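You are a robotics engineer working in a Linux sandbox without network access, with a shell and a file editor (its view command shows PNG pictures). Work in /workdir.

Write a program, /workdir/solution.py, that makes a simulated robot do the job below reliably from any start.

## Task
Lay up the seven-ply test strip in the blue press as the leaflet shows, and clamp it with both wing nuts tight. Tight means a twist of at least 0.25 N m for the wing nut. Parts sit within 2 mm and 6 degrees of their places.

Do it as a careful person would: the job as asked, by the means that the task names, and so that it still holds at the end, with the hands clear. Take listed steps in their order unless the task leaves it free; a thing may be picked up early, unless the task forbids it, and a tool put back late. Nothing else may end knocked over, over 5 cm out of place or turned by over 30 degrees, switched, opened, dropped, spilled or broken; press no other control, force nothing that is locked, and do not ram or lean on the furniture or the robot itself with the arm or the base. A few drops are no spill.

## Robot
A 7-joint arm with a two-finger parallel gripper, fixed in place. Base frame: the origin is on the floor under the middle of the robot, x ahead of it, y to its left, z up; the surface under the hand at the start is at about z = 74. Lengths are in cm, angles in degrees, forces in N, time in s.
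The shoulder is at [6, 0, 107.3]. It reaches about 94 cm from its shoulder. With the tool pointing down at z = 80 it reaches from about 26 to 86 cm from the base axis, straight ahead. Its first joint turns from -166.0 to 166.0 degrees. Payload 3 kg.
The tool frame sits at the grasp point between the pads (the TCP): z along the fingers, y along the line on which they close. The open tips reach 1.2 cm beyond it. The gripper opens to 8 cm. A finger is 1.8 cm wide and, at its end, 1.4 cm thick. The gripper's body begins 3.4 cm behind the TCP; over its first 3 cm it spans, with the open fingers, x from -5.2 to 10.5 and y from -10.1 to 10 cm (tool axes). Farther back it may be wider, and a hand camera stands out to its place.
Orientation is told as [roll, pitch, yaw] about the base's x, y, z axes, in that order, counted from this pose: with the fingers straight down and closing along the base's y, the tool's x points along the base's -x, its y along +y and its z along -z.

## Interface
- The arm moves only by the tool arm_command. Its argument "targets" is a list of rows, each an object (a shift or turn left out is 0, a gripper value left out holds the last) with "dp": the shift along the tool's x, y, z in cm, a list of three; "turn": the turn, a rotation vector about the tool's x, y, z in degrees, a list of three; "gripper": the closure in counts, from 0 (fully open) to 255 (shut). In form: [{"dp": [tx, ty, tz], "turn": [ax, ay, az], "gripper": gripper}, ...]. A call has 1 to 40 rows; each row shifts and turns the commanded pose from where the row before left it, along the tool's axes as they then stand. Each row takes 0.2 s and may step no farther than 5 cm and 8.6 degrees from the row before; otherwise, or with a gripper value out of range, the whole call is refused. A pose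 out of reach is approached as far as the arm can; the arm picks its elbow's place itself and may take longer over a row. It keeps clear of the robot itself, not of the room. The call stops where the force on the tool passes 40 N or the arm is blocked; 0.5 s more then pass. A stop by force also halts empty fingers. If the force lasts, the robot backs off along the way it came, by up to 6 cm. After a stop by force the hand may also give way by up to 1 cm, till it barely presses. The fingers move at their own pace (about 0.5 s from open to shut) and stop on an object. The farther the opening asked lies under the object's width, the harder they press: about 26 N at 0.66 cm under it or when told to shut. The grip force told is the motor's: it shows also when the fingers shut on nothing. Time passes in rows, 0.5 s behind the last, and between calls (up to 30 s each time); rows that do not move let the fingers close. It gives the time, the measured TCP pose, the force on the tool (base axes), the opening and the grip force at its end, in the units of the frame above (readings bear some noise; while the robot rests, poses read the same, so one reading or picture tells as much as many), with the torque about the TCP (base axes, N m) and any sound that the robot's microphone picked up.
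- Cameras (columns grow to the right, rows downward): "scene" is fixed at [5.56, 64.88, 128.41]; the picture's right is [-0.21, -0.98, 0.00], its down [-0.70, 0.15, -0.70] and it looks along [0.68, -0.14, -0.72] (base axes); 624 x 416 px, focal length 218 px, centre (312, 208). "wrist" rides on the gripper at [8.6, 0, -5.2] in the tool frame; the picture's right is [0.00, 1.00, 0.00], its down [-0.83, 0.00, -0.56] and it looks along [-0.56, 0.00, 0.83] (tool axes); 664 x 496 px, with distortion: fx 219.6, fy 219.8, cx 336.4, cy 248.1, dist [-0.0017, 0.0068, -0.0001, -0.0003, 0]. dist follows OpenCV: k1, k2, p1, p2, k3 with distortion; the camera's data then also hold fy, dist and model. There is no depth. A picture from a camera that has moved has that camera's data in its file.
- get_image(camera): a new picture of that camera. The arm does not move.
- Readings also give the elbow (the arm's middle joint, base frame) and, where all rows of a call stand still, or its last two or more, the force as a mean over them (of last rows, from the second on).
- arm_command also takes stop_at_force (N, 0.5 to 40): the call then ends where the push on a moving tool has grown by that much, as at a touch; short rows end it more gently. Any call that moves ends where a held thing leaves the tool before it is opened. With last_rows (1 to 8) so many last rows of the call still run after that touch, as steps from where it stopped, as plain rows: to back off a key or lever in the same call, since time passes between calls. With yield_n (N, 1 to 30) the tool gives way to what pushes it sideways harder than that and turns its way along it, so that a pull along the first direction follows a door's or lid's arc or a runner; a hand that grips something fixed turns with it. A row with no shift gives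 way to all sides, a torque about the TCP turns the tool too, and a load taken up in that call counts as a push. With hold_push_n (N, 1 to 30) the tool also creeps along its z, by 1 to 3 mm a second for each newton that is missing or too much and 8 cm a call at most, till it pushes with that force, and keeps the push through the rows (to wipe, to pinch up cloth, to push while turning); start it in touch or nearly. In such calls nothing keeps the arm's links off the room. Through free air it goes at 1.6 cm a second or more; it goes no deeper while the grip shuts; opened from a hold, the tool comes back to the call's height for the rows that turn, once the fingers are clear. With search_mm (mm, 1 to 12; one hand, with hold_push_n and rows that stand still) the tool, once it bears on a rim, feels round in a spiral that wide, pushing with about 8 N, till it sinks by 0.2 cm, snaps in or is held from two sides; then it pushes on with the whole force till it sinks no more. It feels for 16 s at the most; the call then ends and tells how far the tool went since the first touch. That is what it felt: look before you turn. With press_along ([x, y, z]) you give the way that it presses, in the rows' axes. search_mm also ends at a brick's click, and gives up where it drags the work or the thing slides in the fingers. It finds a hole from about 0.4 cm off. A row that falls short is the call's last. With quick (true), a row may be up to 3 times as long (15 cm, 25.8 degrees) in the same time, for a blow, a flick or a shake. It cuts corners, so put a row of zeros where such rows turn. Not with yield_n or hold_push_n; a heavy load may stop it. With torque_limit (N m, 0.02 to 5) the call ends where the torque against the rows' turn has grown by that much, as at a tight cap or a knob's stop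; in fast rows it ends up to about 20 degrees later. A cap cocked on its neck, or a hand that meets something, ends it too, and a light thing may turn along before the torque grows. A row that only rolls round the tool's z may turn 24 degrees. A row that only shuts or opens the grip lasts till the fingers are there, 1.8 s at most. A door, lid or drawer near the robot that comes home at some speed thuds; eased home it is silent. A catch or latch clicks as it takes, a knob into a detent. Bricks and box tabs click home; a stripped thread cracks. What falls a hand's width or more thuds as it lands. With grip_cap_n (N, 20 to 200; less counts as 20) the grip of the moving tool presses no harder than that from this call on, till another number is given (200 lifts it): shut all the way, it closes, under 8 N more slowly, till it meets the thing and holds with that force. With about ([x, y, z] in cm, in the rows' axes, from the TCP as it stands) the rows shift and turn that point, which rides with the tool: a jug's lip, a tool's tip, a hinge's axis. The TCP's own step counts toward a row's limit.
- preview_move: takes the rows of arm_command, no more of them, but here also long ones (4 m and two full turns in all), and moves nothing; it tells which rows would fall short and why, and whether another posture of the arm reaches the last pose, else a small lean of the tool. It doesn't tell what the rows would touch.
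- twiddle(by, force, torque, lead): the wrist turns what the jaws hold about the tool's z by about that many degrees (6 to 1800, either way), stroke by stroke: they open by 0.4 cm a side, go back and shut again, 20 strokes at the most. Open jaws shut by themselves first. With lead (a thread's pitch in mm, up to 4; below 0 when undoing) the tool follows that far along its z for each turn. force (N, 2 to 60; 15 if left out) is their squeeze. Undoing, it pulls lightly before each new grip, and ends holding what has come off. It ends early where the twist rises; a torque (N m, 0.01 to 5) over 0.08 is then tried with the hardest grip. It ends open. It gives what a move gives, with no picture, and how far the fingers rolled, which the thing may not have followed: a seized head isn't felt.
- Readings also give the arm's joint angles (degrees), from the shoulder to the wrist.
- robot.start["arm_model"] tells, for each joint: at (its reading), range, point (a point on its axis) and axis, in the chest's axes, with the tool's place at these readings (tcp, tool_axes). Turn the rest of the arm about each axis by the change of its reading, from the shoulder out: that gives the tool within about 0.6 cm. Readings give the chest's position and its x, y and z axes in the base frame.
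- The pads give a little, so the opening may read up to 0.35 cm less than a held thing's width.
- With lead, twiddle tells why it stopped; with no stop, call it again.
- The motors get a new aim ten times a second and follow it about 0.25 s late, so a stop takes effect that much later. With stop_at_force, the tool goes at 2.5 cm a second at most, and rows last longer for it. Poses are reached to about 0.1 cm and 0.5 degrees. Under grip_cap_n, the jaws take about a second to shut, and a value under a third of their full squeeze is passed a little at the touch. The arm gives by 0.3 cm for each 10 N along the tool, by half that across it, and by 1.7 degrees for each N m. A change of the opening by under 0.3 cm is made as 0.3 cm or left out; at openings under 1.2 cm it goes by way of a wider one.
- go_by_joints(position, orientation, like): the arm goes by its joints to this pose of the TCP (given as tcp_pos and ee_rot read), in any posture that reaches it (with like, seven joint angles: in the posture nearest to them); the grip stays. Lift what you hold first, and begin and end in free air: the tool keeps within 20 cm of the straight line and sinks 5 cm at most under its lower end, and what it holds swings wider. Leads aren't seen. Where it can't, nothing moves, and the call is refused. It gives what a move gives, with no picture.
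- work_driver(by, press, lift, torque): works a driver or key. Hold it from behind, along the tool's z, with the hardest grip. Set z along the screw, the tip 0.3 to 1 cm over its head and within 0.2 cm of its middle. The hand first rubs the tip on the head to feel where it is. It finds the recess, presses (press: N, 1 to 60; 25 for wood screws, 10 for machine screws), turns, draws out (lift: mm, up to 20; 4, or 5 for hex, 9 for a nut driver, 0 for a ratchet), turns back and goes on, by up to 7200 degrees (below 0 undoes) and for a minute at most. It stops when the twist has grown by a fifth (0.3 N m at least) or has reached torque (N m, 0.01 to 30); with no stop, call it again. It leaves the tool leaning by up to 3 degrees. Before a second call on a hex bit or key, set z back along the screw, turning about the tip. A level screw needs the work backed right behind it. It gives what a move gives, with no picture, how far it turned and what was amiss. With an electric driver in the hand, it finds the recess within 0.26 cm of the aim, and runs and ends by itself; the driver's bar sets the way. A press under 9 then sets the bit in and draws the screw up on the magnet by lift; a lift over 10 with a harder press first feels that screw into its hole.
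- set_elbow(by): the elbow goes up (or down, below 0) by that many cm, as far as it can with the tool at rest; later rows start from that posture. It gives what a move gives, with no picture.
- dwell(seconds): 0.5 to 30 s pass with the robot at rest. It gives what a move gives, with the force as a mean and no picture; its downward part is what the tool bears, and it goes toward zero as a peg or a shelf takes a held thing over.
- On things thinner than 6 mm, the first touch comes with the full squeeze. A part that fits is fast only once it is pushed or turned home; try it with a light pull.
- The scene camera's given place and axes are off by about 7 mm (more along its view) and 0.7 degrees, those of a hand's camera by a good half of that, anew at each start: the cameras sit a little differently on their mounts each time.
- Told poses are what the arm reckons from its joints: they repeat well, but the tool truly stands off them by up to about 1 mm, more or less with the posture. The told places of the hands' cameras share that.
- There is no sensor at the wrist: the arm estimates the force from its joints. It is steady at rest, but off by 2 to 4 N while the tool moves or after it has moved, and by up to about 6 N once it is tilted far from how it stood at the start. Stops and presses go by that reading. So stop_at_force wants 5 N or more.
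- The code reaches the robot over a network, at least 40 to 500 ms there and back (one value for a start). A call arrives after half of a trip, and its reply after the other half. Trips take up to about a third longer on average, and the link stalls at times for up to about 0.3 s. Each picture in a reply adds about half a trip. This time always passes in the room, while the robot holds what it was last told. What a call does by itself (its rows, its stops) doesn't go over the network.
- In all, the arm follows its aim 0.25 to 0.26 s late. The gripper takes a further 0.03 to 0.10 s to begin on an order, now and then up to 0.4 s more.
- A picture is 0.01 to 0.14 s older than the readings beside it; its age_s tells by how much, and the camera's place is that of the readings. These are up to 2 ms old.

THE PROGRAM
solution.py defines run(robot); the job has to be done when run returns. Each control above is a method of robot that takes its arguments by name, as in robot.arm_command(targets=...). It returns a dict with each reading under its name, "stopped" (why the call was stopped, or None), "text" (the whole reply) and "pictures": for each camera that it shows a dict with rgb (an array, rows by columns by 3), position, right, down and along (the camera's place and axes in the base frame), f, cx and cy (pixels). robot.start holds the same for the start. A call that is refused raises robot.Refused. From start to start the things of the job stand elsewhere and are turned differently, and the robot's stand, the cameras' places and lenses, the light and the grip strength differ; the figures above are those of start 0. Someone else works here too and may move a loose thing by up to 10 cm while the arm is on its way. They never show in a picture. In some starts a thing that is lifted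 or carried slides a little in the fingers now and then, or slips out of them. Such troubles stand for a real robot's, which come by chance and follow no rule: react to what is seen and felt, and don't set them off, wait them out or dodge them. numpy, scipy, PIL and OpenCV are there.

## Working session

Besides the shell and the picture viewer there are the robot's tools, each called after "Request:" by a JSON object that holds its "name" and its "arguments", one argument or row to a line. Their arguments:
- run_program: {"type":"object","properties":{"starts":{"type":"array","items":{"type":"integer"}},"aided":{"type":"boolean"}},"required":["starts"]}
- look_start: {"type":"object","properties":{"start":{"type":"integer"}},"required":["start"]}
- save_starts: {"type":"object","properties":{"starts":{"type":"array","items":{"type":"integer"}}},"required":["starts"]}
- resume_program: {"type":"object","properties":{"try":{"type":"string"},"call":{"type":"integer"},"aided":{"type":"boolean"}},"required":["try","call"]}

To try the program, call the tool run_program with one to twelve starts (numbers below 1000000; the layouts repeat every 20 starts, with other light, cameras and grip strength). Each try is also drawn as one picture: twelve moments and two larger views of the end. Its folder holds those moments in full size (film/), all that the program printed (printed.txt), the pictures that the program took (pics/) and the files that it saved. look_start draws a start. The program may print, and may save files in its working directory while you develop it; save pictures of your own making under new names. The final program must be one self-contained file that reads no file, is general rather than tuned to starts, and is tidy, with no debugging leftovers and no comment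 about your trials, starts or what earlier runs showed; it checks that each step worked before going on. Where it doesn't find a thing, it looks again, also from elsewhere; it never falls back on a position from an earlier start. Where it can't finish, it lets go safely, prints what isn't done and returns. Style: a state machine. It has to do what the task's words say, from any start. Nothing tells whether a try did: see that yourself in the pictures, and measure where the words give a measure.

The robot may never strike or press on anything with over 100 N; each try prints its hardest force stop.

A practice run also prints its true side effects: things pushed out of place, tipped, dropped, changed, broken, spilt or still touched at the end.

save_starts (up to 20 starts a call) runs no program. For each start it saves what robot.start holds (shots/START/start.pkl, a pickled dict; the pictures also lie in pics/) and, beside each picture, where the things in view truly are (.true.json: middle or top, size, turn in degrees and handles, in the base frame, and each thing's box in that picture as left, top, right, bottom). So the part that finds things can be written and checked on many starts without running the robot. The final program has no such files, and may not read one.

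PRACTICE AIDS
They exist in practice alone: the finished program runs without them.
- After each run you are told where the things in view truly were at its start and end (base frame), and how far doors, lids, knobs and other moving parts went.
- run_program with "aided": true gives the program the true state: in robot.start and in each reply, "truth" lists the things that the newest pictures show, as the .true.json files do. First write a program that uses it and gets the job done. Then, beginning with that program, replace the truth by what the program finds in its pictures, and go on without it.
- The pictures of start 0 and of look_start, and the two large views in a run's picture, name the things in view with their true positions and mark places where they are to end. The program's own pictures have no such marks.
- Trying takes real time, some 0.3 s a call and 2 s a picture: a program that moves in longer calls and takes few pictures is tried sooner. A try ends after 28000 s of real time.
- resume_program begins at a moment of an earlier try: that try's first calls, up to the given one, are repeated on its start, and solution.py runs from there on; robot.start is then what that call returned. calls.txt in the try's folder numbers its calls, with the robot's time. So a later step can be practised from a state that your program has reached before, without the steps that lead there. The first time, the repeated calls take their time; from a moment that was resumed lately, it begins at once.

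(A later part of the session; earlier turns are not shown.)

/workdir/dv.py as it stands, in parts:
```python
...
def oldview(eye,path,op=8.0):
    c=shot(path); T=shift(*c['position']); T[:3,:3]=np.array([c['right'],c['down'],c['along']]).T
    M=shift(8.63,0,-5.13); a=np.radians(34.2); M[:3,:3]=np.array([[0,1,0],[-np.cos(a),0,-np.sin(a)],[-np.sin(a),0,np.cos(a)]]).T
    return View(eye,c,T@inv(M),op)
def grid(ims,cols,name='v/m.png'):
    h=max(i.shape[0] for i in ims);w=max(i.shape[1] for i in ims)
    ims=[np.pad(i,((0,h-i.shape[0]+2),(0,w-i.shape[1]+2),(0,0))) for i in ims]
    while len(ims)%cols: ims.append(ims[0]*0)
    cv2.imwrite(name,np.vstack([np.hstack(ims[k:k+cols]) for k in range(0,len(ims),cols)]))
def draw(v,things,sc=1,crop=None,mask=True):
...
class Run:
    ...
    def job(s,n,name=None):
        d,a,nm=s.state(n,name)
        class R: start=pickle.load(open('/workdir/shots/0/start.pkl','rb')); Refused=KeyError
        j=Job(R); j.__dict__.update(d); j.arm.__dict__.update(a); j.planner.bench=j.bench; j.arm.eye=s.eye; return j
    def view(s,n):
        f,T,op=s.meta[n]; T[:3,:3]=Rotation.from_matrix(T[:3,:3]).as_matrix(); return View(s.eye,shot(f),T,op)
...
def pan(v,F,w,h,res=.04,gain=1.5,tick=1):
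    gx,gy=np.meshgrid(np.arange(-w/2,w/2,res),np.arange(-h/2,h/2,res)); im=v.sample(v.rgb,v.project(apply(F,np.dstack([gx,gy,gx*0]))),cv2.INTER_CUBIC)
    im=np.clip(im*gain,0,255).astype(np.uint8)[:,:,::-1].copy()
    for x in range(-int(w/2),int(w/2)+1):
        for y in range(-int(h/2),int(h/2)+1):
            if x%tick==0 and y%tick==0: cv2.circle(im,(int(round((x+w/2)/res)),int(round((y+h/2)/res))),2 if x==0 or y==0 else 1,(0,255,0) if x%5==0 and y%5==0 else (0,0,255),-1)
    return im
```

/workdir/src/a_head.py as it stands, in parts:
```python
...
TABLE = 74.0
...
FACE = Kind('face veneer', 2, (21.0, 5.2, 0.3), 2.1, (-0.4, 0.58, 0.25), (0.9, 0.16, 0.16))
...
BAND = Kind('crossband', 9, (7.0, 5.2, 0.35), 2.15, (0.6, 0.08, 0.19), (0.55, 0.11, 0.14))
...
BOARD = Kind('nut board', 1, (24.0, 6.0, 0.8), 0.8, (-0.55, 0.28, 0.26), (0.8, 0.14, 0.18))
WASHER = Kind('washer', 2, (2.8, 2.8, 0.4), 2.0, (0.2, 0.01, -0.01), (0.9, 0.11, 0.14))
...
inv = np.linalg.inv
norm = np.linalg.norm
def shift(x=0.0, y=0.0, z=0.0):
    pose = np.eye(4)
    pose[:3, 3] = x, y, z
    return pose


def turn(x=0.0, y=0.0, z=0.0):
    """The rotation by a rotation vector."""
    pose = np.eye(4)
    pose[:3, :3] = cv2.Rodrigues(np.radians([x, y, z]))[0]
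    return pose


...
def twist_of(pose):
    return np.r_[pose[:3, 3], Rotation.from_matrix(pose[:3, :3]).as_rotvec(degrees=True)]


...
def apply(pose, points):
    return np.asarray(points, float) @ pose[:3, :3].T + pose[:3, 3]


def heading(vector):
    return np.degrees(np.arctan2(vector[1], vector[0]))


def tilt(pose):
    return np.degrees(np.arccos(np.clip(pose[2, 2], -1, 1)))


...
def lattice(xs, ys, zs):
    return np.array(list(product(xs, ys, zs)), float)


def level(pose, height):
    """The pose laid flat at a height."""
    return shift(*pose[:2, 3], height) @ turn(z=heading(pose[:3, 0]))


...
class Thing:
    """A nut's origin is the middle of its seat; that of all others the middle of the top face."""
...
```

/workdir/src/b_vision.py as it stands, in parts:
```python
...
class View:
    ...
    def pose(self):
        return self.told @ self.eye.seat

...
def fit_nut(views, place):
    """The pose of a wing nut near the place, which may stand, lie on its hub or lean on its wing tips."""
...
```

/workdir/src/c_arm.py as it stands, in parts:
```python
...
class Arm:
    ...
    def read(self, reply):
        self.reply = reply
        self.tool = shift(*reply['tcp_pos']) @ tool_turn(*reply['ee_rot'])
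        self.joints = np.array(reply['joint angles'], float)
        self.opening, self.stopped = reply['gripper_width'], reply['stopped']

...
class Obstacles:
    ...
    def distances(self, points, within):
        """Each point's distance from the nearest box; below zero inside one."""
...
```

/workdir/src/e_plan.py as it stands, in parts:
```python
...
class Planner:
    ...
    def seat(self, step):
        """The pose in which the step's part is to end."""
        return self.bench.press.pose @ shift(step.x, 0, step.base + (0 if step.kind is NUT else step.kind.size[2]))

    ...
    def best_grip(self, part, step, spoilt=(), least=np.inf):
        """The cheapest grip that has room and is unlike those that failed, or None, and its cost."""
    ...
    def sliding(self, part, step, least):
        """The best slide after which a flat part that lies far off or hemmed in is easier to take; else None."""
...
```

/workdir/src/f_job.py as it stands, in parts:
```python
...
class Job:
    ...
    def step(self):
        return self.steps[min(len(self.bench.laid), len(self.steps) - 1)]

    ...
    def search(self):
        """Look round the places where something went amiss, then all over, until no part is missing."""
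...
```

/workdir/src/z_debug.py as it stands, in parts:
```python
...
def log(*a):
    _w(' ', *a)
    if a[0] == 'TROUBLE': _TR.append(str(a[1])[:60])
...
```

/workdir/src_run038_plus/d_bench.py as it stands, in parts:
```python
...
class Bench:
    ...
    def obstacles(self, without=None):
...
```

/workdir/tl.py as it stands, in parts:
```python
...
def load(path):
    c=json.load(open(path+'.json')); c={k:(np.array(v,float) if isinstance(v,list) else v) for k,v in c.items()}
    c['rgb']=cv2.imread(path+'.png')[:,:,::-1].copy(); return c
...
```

```bash
cd /workdir && cat > n1.py <<'EOF'
import dv
from dv import *
R=Run('062_start451'); j=R.job(338,'choose'); b=j.bench
V=[oldview(R.eye,'runs/061_start451/pics/%03d_wrist'%n) for n in (547,549,551)]
nut=fit_nut(V,np.array([26.8,65.9,75.8])); print(twist_of(nut.pose),nut.score,tilt(nut.pose))
b.waiting=[t for t in b.waiting if t.kind is BOARD]+[nut]; board=b.waiting[0]
j.planner.best_grip(nut,j.steps[-1])
grid([draw(v,[nut,board],1,None,False) for v in V[:2]],2)
board.pose=level(board.pose,TABLE+.8)
j.planner.best_grip(nut,j.steps[-1])
EOF
python n1.py; grep -h 'spot nut board' runs/062_start451/log.txt; for f in runs/0[3-5]*/log.txt; do grep -h 'spot nut board' $f | sort -k5,5 -r | head -1; done | awk '{print $9, $5}' | sort -n | awk '{printf "%s(%s) ",$1,$2}'
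```

```text
  spot nut board 0.64 0.64 [ 23.17  70.64  75.51   0.03  -0.01 142.58]
  spot nut board 0.40 0.29 [ 41.86  24.29  74.89   0.01   0.   134.03]
  spot nut board 0.40 0.47 [ 16.37  76.36  74.95   0.01  -0.   142.99]
-0.04(0.77) -0.03(0.68) -0.01(0.66) -0.01(0.71) -0.01(0.73) -0.01(0.75) -0.(0.72) -0.(0.78) 0.01(0.69) 0.01(0.74) 0.01(0.75) 0.02(0.77) 0.03(0.77) 0.04(0.70) 0.06(0.68) 74.36(0.54) 74.45(0.42) 74.47(0.60) 74.53(0.77) 74.53(0.77) 74.55(0.78) 74.57(0.77) 74.62(0.63) 74.62(0.67) 74.62(0.69) 74.63(0.70) 74.63(0.73) 74.65(0.53) 74.65(0.56) 74.65(0.77) 74.66(0.56) 74.67(0.73) 74.68(0.77) 74.69(0.76) 74.7(0.73) 74.7(0.78) 74.72(0.75) 74.73(0.64) 74.73(0.74) 74.73(0.77) 74.74(0.60) 74.74(0.65) 74.74(0.67) 74.75(0.73) 74.76(0.60) 74.76(0.76) 74.77(0.67) 74.78(0.62) 74.8(0.76) 74.81(0.78) 74.84(0.80) 74.85(0.65) 74.86(0.62) 74.86(0.72) 74.89(0.68) 74.89(0.75) 74.89(0.79) 75.01(0.75) 75.03(0.72) 75.05(0.71) 75.11(0.74) 75.26(0.64) 75.29(0.72) Traceback (most recent call last):
  File "/workdir/n1.py", line 4, in <module>
    V=[oldview(R.eye,'runs/061_start451/pics/%03d_wrist'%n) for n in (547,549,551)]
       ~~~~~~~^^^^^^^^^^^^^^^^^^^^^^^^^^^^^^^^^^^^^^^^^^^^^
  File "/workdir/dv.py", line 8, in oldview
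    c=shot(path); T=shift(*c['position']); T[:3,:3]=np.array([c['right'],c['down'],c['along']]).T
  File "/workdir/dv.py", line 6, in shot
    c=json.load(open(path+'.json')); c['rgb']=cv2.imread(path+'.png')[:,:,::-1].copy(); return c
                ~~~~^^^^^^^^^^^^^^
FileNotFoundError: [Errno 2] No such file or directory: 'runs/061_start451/pics/549_wrist.json'
```

View /workdir/v/m.png

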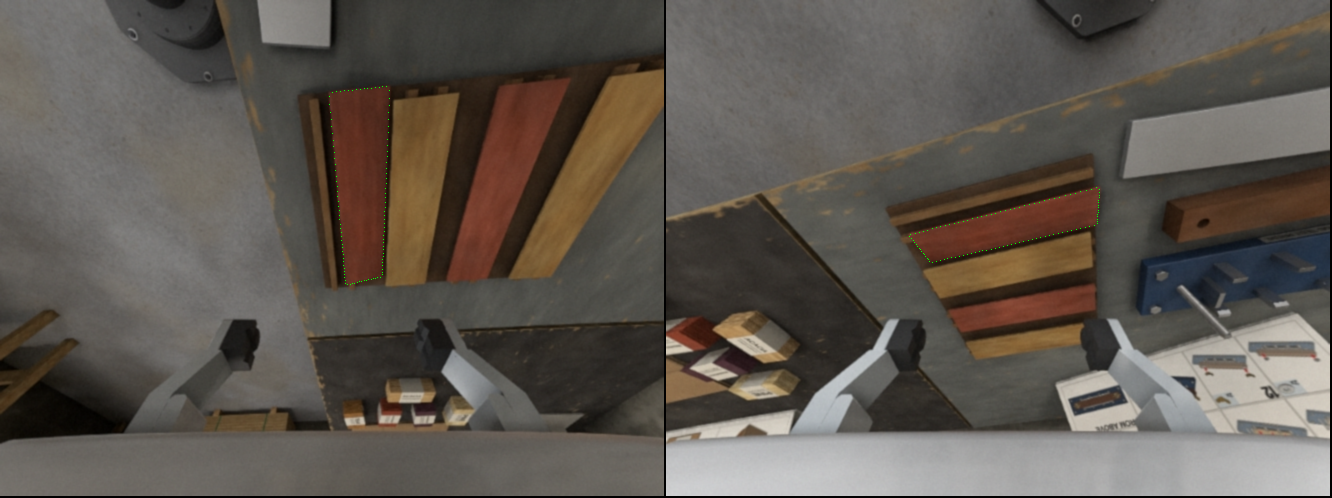

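```bash
cd /workdir && ls runs/061_start451/pics | grep png | tail -62 | tr '\n' ' ' | sed 's/_wrist.png//g'; cat > n1.py <<'EOF'
import dv
from dv import *
R=Run('062_start451'); j=R.job(338,'choose'); b=j.bench
F=sorted(glob.glob('runs/061_start451/pics/*_wrist.png'))
P=np.array([26.8,65.9,75.8])
V=[v for v in (oldview(R.eye,f[:-4]) for f in F[-40:]) if norm(v.tool[:3,3]-P)<14][-3:]
nut=fit_nut(V,P); print(len(V),twist_of(nut.pose),nut.score,tilt(nut.pose))
b.waiting=[t for t in b.waiting if t.kind is BOARD]+[nut]; board=b.waiting[0]
j.planner.best_grip(nut,j.steps[-1])
grid([draw(v,[nut,board],1,None,False) for v in V[:2]],2)
board.pose=level(board.pose,TABLE+.8)
j.planner.best_grip(nut,j.steps[-1])
EOF
python n1.py
```

```text
648 650 655 657 660 663 665 667 672 674 676 679 681 683 689 691 693 696 698 700 705 707 709 712 714 716 722 724 726 729 731 733 738 740 742 745 747 749 754 757 759 762 764 766 771 773 775 778 780 782 787 789 791 795 797 799 804 806 808 811 813 815 3 [ 27.18  67.15  75.81  89.89 -12.61 -10.81] 0.8668513617607634 90.59243062308626
grip wing nut inf None
grip wing nut 7.86 (array([ 26.74,  65.51,  76.38,  15.71, -20.44,  73.92]), np.float64(6.846578163615572))
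```

View /workdir/v/m.png

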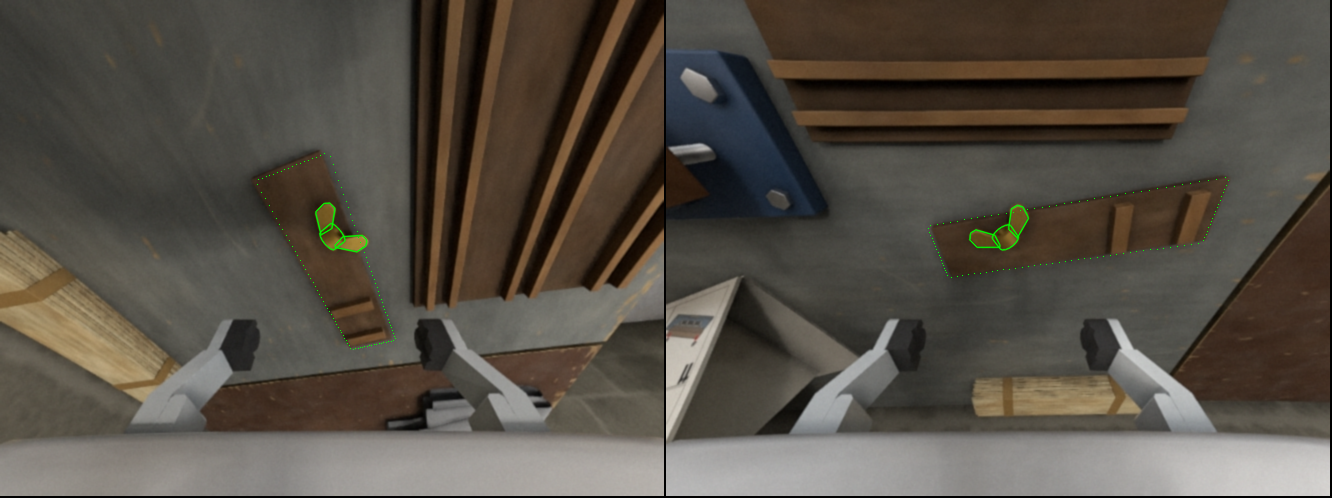

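```bash
cd /workdir && python - <<'EOF'
import json,glob,collections
S=collections.defaultdict(set)
for f in glob.glob('shots/*/**/*.true.json',recursive=True):
    d=json.load(open(f)); d=d if isinstance(d,list) else d.get('things',d)
    for t in d:
        if 'board' in t['name']: S[t['name']].add(tuple(t['size']))
print(dict(S))
EOF
cat > n2.py <<'EOF'
from dv import *
R=Run('062_start451'); j=R.job(338,'choose'); b=j.bench
F=sorted(glob.glob('runs/061_start451/pics/*_wrist.png'))
P=np.array([26.8,65.9,75.8])
V=[v for v in (oldview(R.eye,f[:-4]) for f in F[-40:]) if norm(v.tool[:3,3]-P)<14][-3:]
H=sorted([h for h in b.homes if h.kind is BAND],key=lambda h:-h.pose[0,3]-h.pose[1,3])
h=H[1]; print(twist_of(h.pose))
h=[x for x in H[:3]][np.argsort([x.pose[0,3] for x in H[:3]])[1]]
ims=[pan(V[0],level(h.pose,75.8)@shift(0,0),30,14,.045,1.8),pan(V[1],level(h.pose,75.8),30,14,.045,1.8)]
v=R.view(59); h=[x for x in b.homes if x.kind is FACE and x.pose[0,3]<60][0]
ims+= [pan(v,level(h.pose,75.8),30,14,.045,1.8),pan(R.view(61),level(h.pose,75.8),30,14,.045,1.8)]
grid(ims,2)
EOF
python n2.py
```

```text
{}
[ 20.24  58.97  76.2   -0.     0.   131.58]
```

View /workdir/v/m.png

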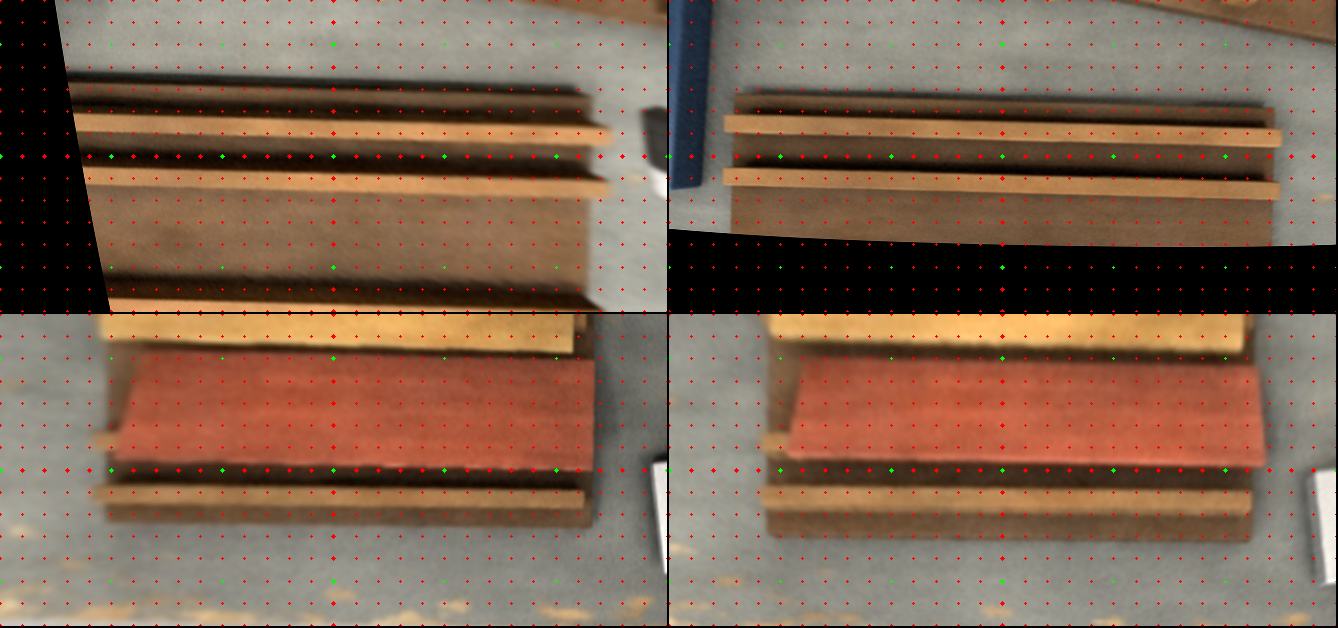

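```bash
cd /workdir && ls *.py | tr '\n' ' '; cat > sl.py <<'EOF'
import glob,re,numpy as np
from scipy.spatial.transform import Rotation as Ro
num=lambda s:np.array([float(x) for x in re.findall(r'-?\d+\.?\d*(?:e-?\d+)?',s)])
rows={}
for f in sorted(glob.glob('runs/0[1-6][0-9]_start*/log.txt')):
    L=open(f).read().split('\n'); kind=None; last=None
    for i,l in enumerate(L):
        m=re.match(r'  grip (\D+) ',l)
        if m: kind=m.group(1).replace(' inf None','')
        m=re.match(r'  locate \[(.*?)\]',l)
        if m: last=num(m.group(1))
        if l.startswith('  TROUBLE') and ('left the tool' in l or 'slipped' in l) and last is not None:
            p=[x for x in L[:i] if ' p=[' in x][-1]; P=num(re.search(r'p=\[(.*?)\]',p).group(1))
            best=None
            for x in L[i:i+90]:
                if x.startswith('== choose'): break
                m=re.match(r'  spot %s [\d.]+ ([\d.]+) \[(.*?)\]'%kind,x)
                if m and float(m.group(1))>.75:
                    q=num(m.group(2)); d=np.linalg.norm(q[:2]-P[:2])
                    if best is None or d<best[0]: best=(d,q)
            if best:
                q=best[1]; R0=Ro.from_rotvec(last[3:],degrees=True).as_matrix(); R=Ro.from_rotvec(q[3:],degrees=True).as_matrix()
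                d=R0.T@(q[:3]-last[:3]); D=R0.T@R
                rows.setdefault(kind,[]).append('%s[%.0f|%.1f,%.1f,z%.1f y%.0f t%.0f]'%(f.split('start')[1][:-8],np.linalg.norm(P[:2]-last[:2]),d[0],d[1],q[2]-74,(np.degrees(np.arctan2(D[1,0],D[0,0]))+90)%180-90,np.degrees(np.arccos(R[2,2]))))
for k,v in rows.items():
    if k!='wing nut': print(k,len(v),' '.join(v))
print(len(rows.get('wing nut',[])))
EOF
python sl.py
```

```text
base.py bh.py bm.py bounce.py build.py cal0.py cal1.py chk.py col.py dv.py e1.py ed.py ex1.py ex2.py ex3.py ex4.py ex5.py ex6.py ex7.py ex_bm.py ex_cu.py final_039.py final_043.py final_051.py final_061.py fix5.py fold.py leaf.py lint.py locs.py mc2.py mcflat.py mcnut.py me1.py me2.py me3.py mont.py mos.py n1.py n2.py noway.py noway2.py old_d_job.py p.py p1.py parks.py restock.py slips.py solution.py st2.py sw2.py swingj.py t1.py t2.py t3.py t4.py t5.py t6.py t7.py t8.py tl.py x1.py x2.py x_grips.py x_park.py crossband 2 5[2|0.6,-0.0,z2.2 y-1 t4] 124[32|-33.4,-3.3,z4.2 y13 t20]
washer 4 6[0|1.4,-0.5,z1.8 y3 t25] 109[0|0.2,0.0,z1.9 y-0 t1] 412[0|-0.0,-0.2,z1.9 y-0 t0] 414[0|0.1,-0.1,z2.0 y0 t3]
clamp beam 3 0[5|-0.1,-0.4,z3.0 y7 t3] 35[5|-0.8,-0.4,z3.1 y-9 t2] 111[5|-0.2,-0.3,z3.0 y9 t3]
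core veneer 4 9[6|0.2,0.2,z2.1 y0 t2] 31[15|16.5,-3.9,z0.8 y10 t9] 116[9|-0.0,-0.8,z2.1 y-2 t1] 124[6|0.7,-3.3,z1.3 y3 t25]
pressure plate 7 9[30|-22.7,5.8,z2.8 y-16 t11] 29[30|-23.2,5.0,z2.5 y-1 t16] 29[35|36.1,-1.7,z1.5 y13 t14] 204[1|-0.0,-0.3,z1.0 y3 t1] 204[2|0.0,-0.2,z1.0 y-0 t0] 209[29|-22.5,14.2,z2.7 y-3 t0] 440[7|-1.0,-5.9,z3.9 y-1 t0]
face veneer 1 451[1|1.0,-2.8,z1.8 y1 t13]
22
```

```bash
cd /workdir && cat mcflat.py; echo ------; cat mc2.py; echo -----; cat bounce.py; echo; cat ex7.py
```

```text
import sys, dv
from dv import *
dv.log=lambda *a:None
from multiprocessing import Pool
RUNS=['042_start403','042_start411','042_start416','042_start413']
J={}
def job(name,laid):
    if (name,laid) not in J:
        R=Run(name); n=[x[0] for x in R.S if x[2]==laid and x[1]=='approach'][0]; j=R.job(n,'approach'); j.home=j.part; j.bench.waiting.remove(j.part); J[name,laid]=j
    return J[name,laid]
def one(a):
    seed,laid,where=a; rng=np.random.default_rng(seed); j=job(RUNS[seed%len(RUNS)],laid); kind=j.step.kind; P=j.bench.press.pose
    ob=j.bench.obstacles()
    for _ in range(500):
        top=0
        if where=='home': p=j.home.middle+np.r_[rng.normal(0,4,2),0]
        elif where=='way': p=j.home.middle+(j.planner.seat(j.step)[:3,3]-j.home.middle)*rng.uniform()+np.r_[rng.normal(0,4,2),0]
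        elif where=='ledge': p=apply(P,(rng.uniform(-17,17),rng.uniform(3,4.9)*rng.choice((-1,1)),0)); top=1.8
        else: p=apply(P,(rng.uniform(-21,21),rng.uniform(*where),0))
        yaw=heading(j.home.pose[:3,0])+rng.normal(0,15) if kind in (PLATE,BEAM,FACE,CORE) else rng.uniform(0,360)
        T=shift(p[0],p[1],TABLE+top+kind.size[2])@turn(z=yaw)
        if ob.distances(apply(shift(z=.08)@T,np.vstack(solids(kind))),2).min()>0: break
    else: return None
    t=Thing(kind,T); t.astray=True; j.bench.waiting.append(t); t0=time.process_time()
    g,c=j.planner.best_grip(t,j.step)
    s=j.planner.sliding(t,j.step,c) if not np.isfinite(c) else None
    j.bench.waiting.remove(t)
    return c,s is not None,time.process_time()-t0,apply(inv(P),p)[:2].round(1).tolist(),round(norm(p[:2]))
if __name__=='__main__':
    N=int(sys.argv[1])
    with Pool(2) as p:
        for laid,where in eval(sys.argv[2]):
            r=[x for x in p.map(one,[(s,laid,where) for s in range(N)]) if x]; c=np.array([x[0] for x in r])
            print(laid,where,'n',len(r),'none %.2f'%np.mean(~np.isfinite(c)),'stuck',[x[3:] for x in r if not np.isfinite(x[0]) and not x[1]][:8],'median %.1f'%np.median(c),'cpu max %.1f'%max(x[2] for x in r),flush=True)
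------
from mcnut import *
def two(a):
    seed,att,dist,top=a; rng=np.random.default_rng(seed); j=job(RUNS[seed%len(RUNS)])
    T=pose_for(j,rng,att,dist,top)
    if T is None: return None
    nut=Thing(NUT,T); j.bench.waiting.append(nut)
    g,c=j.planner.best_grip(nut,j.step); j.bench.waiting.remove(nut)
    L=inv(j.bench.press.pose)@T
    first=apply(inv(j.bench.press.pose),j.bench.laid[-1].middle)[0]
    return c,apply(L,(0,0,1.2))[:2]*(np.sign(first),1),(heading(L[:3,0])+90)%180-90
if __name__=='__main__':
  with Pool(2) as p:
    for dist,top in (((5,7),0),((3,5),1.85)):
        r=[x for x in p.map(two,[(s,int(sys.argv[1]),dist,top) for s in range(60)]) if x]
        print(dist,len(r),[(x[1].round(1).tolist(),round(x[2])) for x in r if not np.isfinite(x[0])])
-----
from dv import *
P=[]
for d in sorted(glob.glob('runs/0[2-9][0-9]_start*')):
    try: L=open(d+'/log.txt').read().split('\n')
    except Exception: continue
    R=None; last=None; out=[]
    for i,l in enumerate(L):
        if l.startswith('== '): last=l
        if 'TROUBLE' in l and 'left the tool' in l:
            try:
                R=R or Run(d[5:]); n=int(last.split('call ')[1].split()[0]); nm=last.split()[1]; s=R.state(n,nm)[0]
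            except Exception: continue
            if s['part'].kind is not NUT: continue
            p=next(json.loads(x.split('p=')[1].split(' r=')[0]) for x in L[i::-1] if ' p=[' in x)
            f=next((x for x in L[i:] if x.startswith('  nut [')),None)
            if f is None: continue
            q=np.array(f.split('[')[2].split(']')[0].split(),float); Pi=inv(s['bench'].press.pose)
            print(d[5:],nm,'z %.0f'%p[2],'from',apply(Pi,p)[:2].round(0),'to',apply(Pi,q)[:2].round(0),'dist %.1f'%norm(q[:2]-p[:2]))
for d in sorted(glob.glob('runs/03[23]_start2[01]?')):
    R=Run(d[5:])
    S=[R.state(x[0],'park')[0] for x in R.S if x[1]=='park']
    P.append((d[-3:],sorted({tuple(apply(inv(s['bench'].press.pose),s['goal'][:3,3])[:2].round(0).astype(int).tolist()) for s in S if s['part'].kind is NUT},key=lambda p:-p[1])[:1]))
print(P)

def extra(job):
    job.firm=job.strokes=0; job.nut=None
    for n in job.bench.laid: n.examined=False
    job.run(job.choose)
```

```bash
cd /workdir && cat > mcdrop.py <<'EOF'
import sys, dv
from dv import *
dv.log=lambda *a:None
from multiprocessing import Pool
from scipy.optimize import linprog
RUNS=['042_start403','056_start211','042_start416','042_start413','056_start438','042_start402']
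J={}
def job(name,laid):
    if (name,laid) not in J:
        R=Run(name); n=[x[0] for x in R.S if x[2]==laid and x[1]=='approach'][0]; j=R.job(n,'approach'); j.home=j.part; j.bench.waiting.remove(j.part); J[name,laid]=j
        old=j.bench.racks; new=[]
        for pose,half in old:
            if abs(half[1]-1.65)<1e-6: new+=[(pose@shift(0,y,.1),(half[0]+.3*(half[0]<5)-.3*(half[0]>5),.4,10)) for y in (-1.2,1.2)]
            else: new.append((pose,half))
        j.bench.racks=new; lf=j.bench.leaflet; j.bench.leaflet=None; j.true=j.bench.obstacles(); j.bench.racks=old; j.bench.leaflet=lf
    return J[name,laid]
def heights(ob,pts):
    h=np.full(len(pts),TABLE)
    for z in np.arange(TABLE+10,TABLE,-.05):
        todo=h==TABLE; q=np.c_[pts[todo,:2],np.full(todo.sum(),z)]
        if len(q): h[np.nonzero(todo)[0][ob.distances(q,1)<0]]=z+.025
    return h
def drop(ob,kind,p,yaw):
    L,W,t=kind.size; T=shift(p[0],p[1],0)@turn(z=yaw)
    G=lattice(np.linspace(-L/2,L/2,int(L/.4)+1),np.linspace(-W/2,W/2,int(W/.2)+1),[0])
    if kind is WASHER: G=G[norm(G,axis=1)<L/2+.01]
    for _ in range(3):
        Q=apply(T,G)-T[:3,3]; h=heights(ob,Q+T[:3,3])
        r=linprog([1,0,0],A_ub=-np.c_[np.ones(len(G)),Q[:,:2]],b_ub=-h,bounds=[(None,None)]*3)
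        if r.x is None: return None
        a,b,c=r.x; n=np.array([-b,-c,1]); n/=norm(n); ax=np.cross((0,0,1),n)
        T=shift(p[0],p[1],a)@turn(*(ax/(norm(ax)+1e-9)*np.degrees(np.arccos(n[2]))))@turn(z=yaw)
    return T@shift(z=t)
def sample(a):
    seed,laid,where=a; rng=np.random.default_rng(seed+1000*laid); j=job(RUNS[seed%len(RUNS)],laid); kind=j.step.kind
    for _ in range(30):
        if where=='home': p=j.home.middle+np.r_[rng.normal(0,2.2,2),0]; dy=rng.normal(0,6)
        else: p=j.home.middle+(j.planner.seat(j.step)[:3,3]-j.home.middle)*rng.uniform()+np.r_[rng.normal(0,3,2),0]; dy=rng.normal(0,15)
        T=drop(j.true,kind,p,heading(j.home.pose[:3,0])+dy)
        if T is not None and tilt(T)<30 and T[2,3]<TABLE+7.5 and norm(T[:2,3])>30: break
    else: return j,None
    t=Thing(kind,T); t.astray=True
    return j,t
def one(a):
    j,t=sample(a)
    if t is None: return None
    j.bench.waiting.append(t); t0=time.process_time(); T=t.pose
    g,c=j.planner.best_grip(t,j.step)
    s=j.planner.sliding(t,j.step,c) if not np.isfinite(c) else None
    j.bench.waiting.remove(t)
    rel=inv(j.home.pose if a[2]=='home' else j.bench.press.pose)@T
    return c,s is not None,time.process_time()-t0,'%d:(%.1f,%.1f,z%.1f y%.0f t%.0f)'%(a[0],rel[0,3],rel[1,3],T[2,3]-TABLE,(heading(rel[:3,0])+90)%180-90,tilt(T))
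if __name__=='__main__':
    N=int(sys.argv[1])
    with Pool(2) as p:
        for laid,where in eval(sys.argv[2]):
            r=[x for x in p.map(one,[(s,laid,where) for s in range(N)]) if x]; c=np.array([x[0] for x in r]); st=[x[3] for x in r if not np.isfinite(x[0]) and not x[1]]
            print(laid,where,'n',len(r),'nogrip',np.sum(~np.isfinite(c)),'stuck',len(st),' '.join(st[:9]),'cpu max %.0f'%max(x[2] for x in r),flush=True)
EOF
time OMP_NUM_THREADS=1 OPENBLAS_NUM_THREADS=1 python mcdrop.py 36 "[(0,'home'),(4,'home'),(12,'home'),(1,'home'),(6,'home'),(13,'home'),(14,'home'),(15,'home'),(4,'way'),(6,'way'),(13,'way'),(14,'way'),(15,'way')]"
```

```text
multiprocessing.pool.RemoteTraceback: 
"""
Traceback (most recent call last):
  File "/workdir/mcdrop.py", line 45, in one
    j,t=sample(a)
        ~~~~~~^^^
  File "/workdir/mcdrop.py", line 35, in sample
    seed,laid,where=a; rng=np.random.default_rng(seed+1000*laid); j=job(RUNS[seed%len(RUNS)],laid); kind=j.step.kind
                                                                    ~~~^^^^^^^^^^^^^^^^^^^^^^^^^^^
  File "/workdir/mcdrop.py", line 10, in job
    R=Run(name); n=[x[0] for x in R.S if x[2]==laid and x[1]=='approach'][0]; j=R.job(n,'approach'); j.home=j.part; j.bench.waiting.remove(j.part); J[name,laid]=j
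  File "/workdir/dv.py", line 31, in __init__
    s.dir=glob.glob('/workdir/runs/'+name)[0]; L=open(s.dir+'/log.txt').read().split('\n')
          ~~~~~~~~~~~~~~~~~~~~~~~~~~~~~~~~^^^
IndexError: list index out of range
"""

The above exception was the direct cause of the following exception:

Traceback (most recent call last):
  File "/workdir/mcdrop.py", line 57, in <module>
    r=[x for x in p.map(one,[(s,laid,where) for s in range(N)]) if x]; c=np.array([x[0] for x in r]); st=[x[3] for x in r if not np.isfinite(x[0]) and not x[1]]
                  ~~~~~^^^^^^^^^^^^^^^^^^^^^^^^^^^^^^^^^^^^^^^^
IndexError: list index out of range

real	0m12.414s
user	0m22.583s
sys	0m0.160s
```

```bash
cd /workdir && ls -d runs/042* runs/056* | tr '\n' ' '; sed -i "s/'042_start402'/'042_start406'/" mcdrop.py; time OMP_NUM_THREADS=1 OPENBLAS_NUM_THREADS=1 timeout 570 python mcdrop.py 36 "[(0,'home'),(4,'home'),(12,'home'),(1,'home'),(6,'home'),(13,'home'),(14,'home'),(15,'home'),(4,'way'),(6,'way'),(13,'way'),(14,'way'),(15,'way')]" 2>&1 | tail -14
```

```text
runs/042_start401 runs/042_start403 runs/042_start406 runs/042_start410 runs/042_start411 runs/042_start412 runs/042_start413 runs/042_start414 runs/042_start415 runs/042_start416 runs/056_start211 runs/056_start421 runs/056_start435 runs/056_start436 runs/056_start437 runs/056_start438 runs/056_start439 runs/056_start440 """

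The above exception was the direct cause of the following exception:

Traceback (most recent call last):
  File "/workdir/mcdrop.py", line 57, in <module>
    r=[x for x in p.map(one,[(s,laid,where) for s in range(N)]) if x]; c=np.array([x[0] for x in r]); st=[x[3] for x in r if not np.isfinite(x[0]) and not x[1]]
                  ~~~~~^^^^^^^^^^^^^^^^^^^^^^^^^^^^^^^^^^^^^^^^
IndexError: list index out of range
real	3m42.431s
user	6m24.461s
sys	0m26.202s
```

```bash
cd /workdir && python - <<'EOF'
from dv import *
for n in ['042_start403','056_start211','042_start416','042_start413','056_start438','042_start406','056_start439','056_start440','056_start437']:
    R=Run(n); print(n,sorted({x[2] for x in R.S if x[1]=='approach'})[-5:])
EOF
sed -i "s/'056_start211'/'042_start411'/" mcdrop.py; (OMP_NUM_THREADS=1 OPENBLAS_NUM_THREADS=1 timeout 560 python mcdrop.py 36 "[(0,'home'),(4,'home'),(12,'home'),(1,'home'),(6,'home'),(13,'home'),(14,'home'),(15,'home'),(4,'way'),(6,'way'),(13,'way'),(14,'way'),(15,'way')]" > mc.out 2>mc.err; cat mc.out; tail -2 mc.err)
```

```text
042_start403 [14, 15, 16, 17, 18]
056_start211 [10, 11, 12, 13, 14]
042_start416 [14, 15, 16, 17, 18]
042_start413 [14, 15, 16, 17, 18]
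056_start438 [14, 15, 16, 17, 18]
042_start406 [14, 15, 16, 17, 18]
056_start439 [14, 15, 16, 17, 18]
056_start440 [14, 15, 16, 17, 18]
056_start437 [14, 15, 16, 17, 18]
0 home n 36 nogrip 6 stuck 6 1:(0.8,-1.9,z2.0 y2 t18) 5:(-2.2,2.8,z1.5 y-1 t26) 15:(-0.5,3.8,z1.3 y2 t23) 26:(-7.4,2.9,z1.5 y7 t29) 28:(0.1,2.8,z1.5 y-1 t26) 32:(2.0,-1.7,z2.0 y-0 t21) cpu max 2
4 home n 36 nogrip 4 stuck 4 13:(-0.5,-1.7,z2.1 y3 t18) 20:(0.7,-1.7,z2.1 y-1 t21) 26:(-1.3,2.7,z1.8 y1 t16) 34:(0.9,3.1,z1.7 y2 t13) cpu max 4
12 home n 36 nogrip 8 stuck 8 1:(0.4,2.9,z1.8 y4 t12) 6:(-0.6,2.1,z1.9 y0 t18) 16:(-2.6,2.1,z1.9 y-3 t17) 20:(-2.0,-2.2,z1.9 y-3 t16) 22:(1.7,-3.1,z1.7 y-2 t13) 23:(-1.1,2.3,z1.9 y-1 t18) 26:(-0.4,2.8,z1.8 y-2 t14) 34:(2.6,2.9,z1.8 y4 t13) cpu max 2
1 home n 36 nogrip 0 stuck 0  cpu max 6
6 home n 36 nogrip 0 stuck 0  cpu max 1
13 home n 36 nogrip 4 stuck 0  cpu max 41
14 home n 36 nogrip 0 stuck 0  cpu max 0
15 home n 36 nogrip 0 stuck 0  cpu max 2
4 way n 36 nogrip 0 stuck 0  cpu max 3
6 way n 36 nogrip 1 stuck 1 22:(5.9,1.0,z4.4 y20 t20) cpu max 2
13 way n 36 nogrip 3 stuck 3 0:(6.9,6.8,z3.9 y-7 t11) 8:(-2.9,6.1,z3.5 y2 t14) 15:(-5.7,5.8,z3.5 y1 t17) cpu max 1
14 way n 36 nogrip 0 stuck 0  cpu max 5
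15 way n 36 nogrip 0 stuck 0  cpu max 2
```

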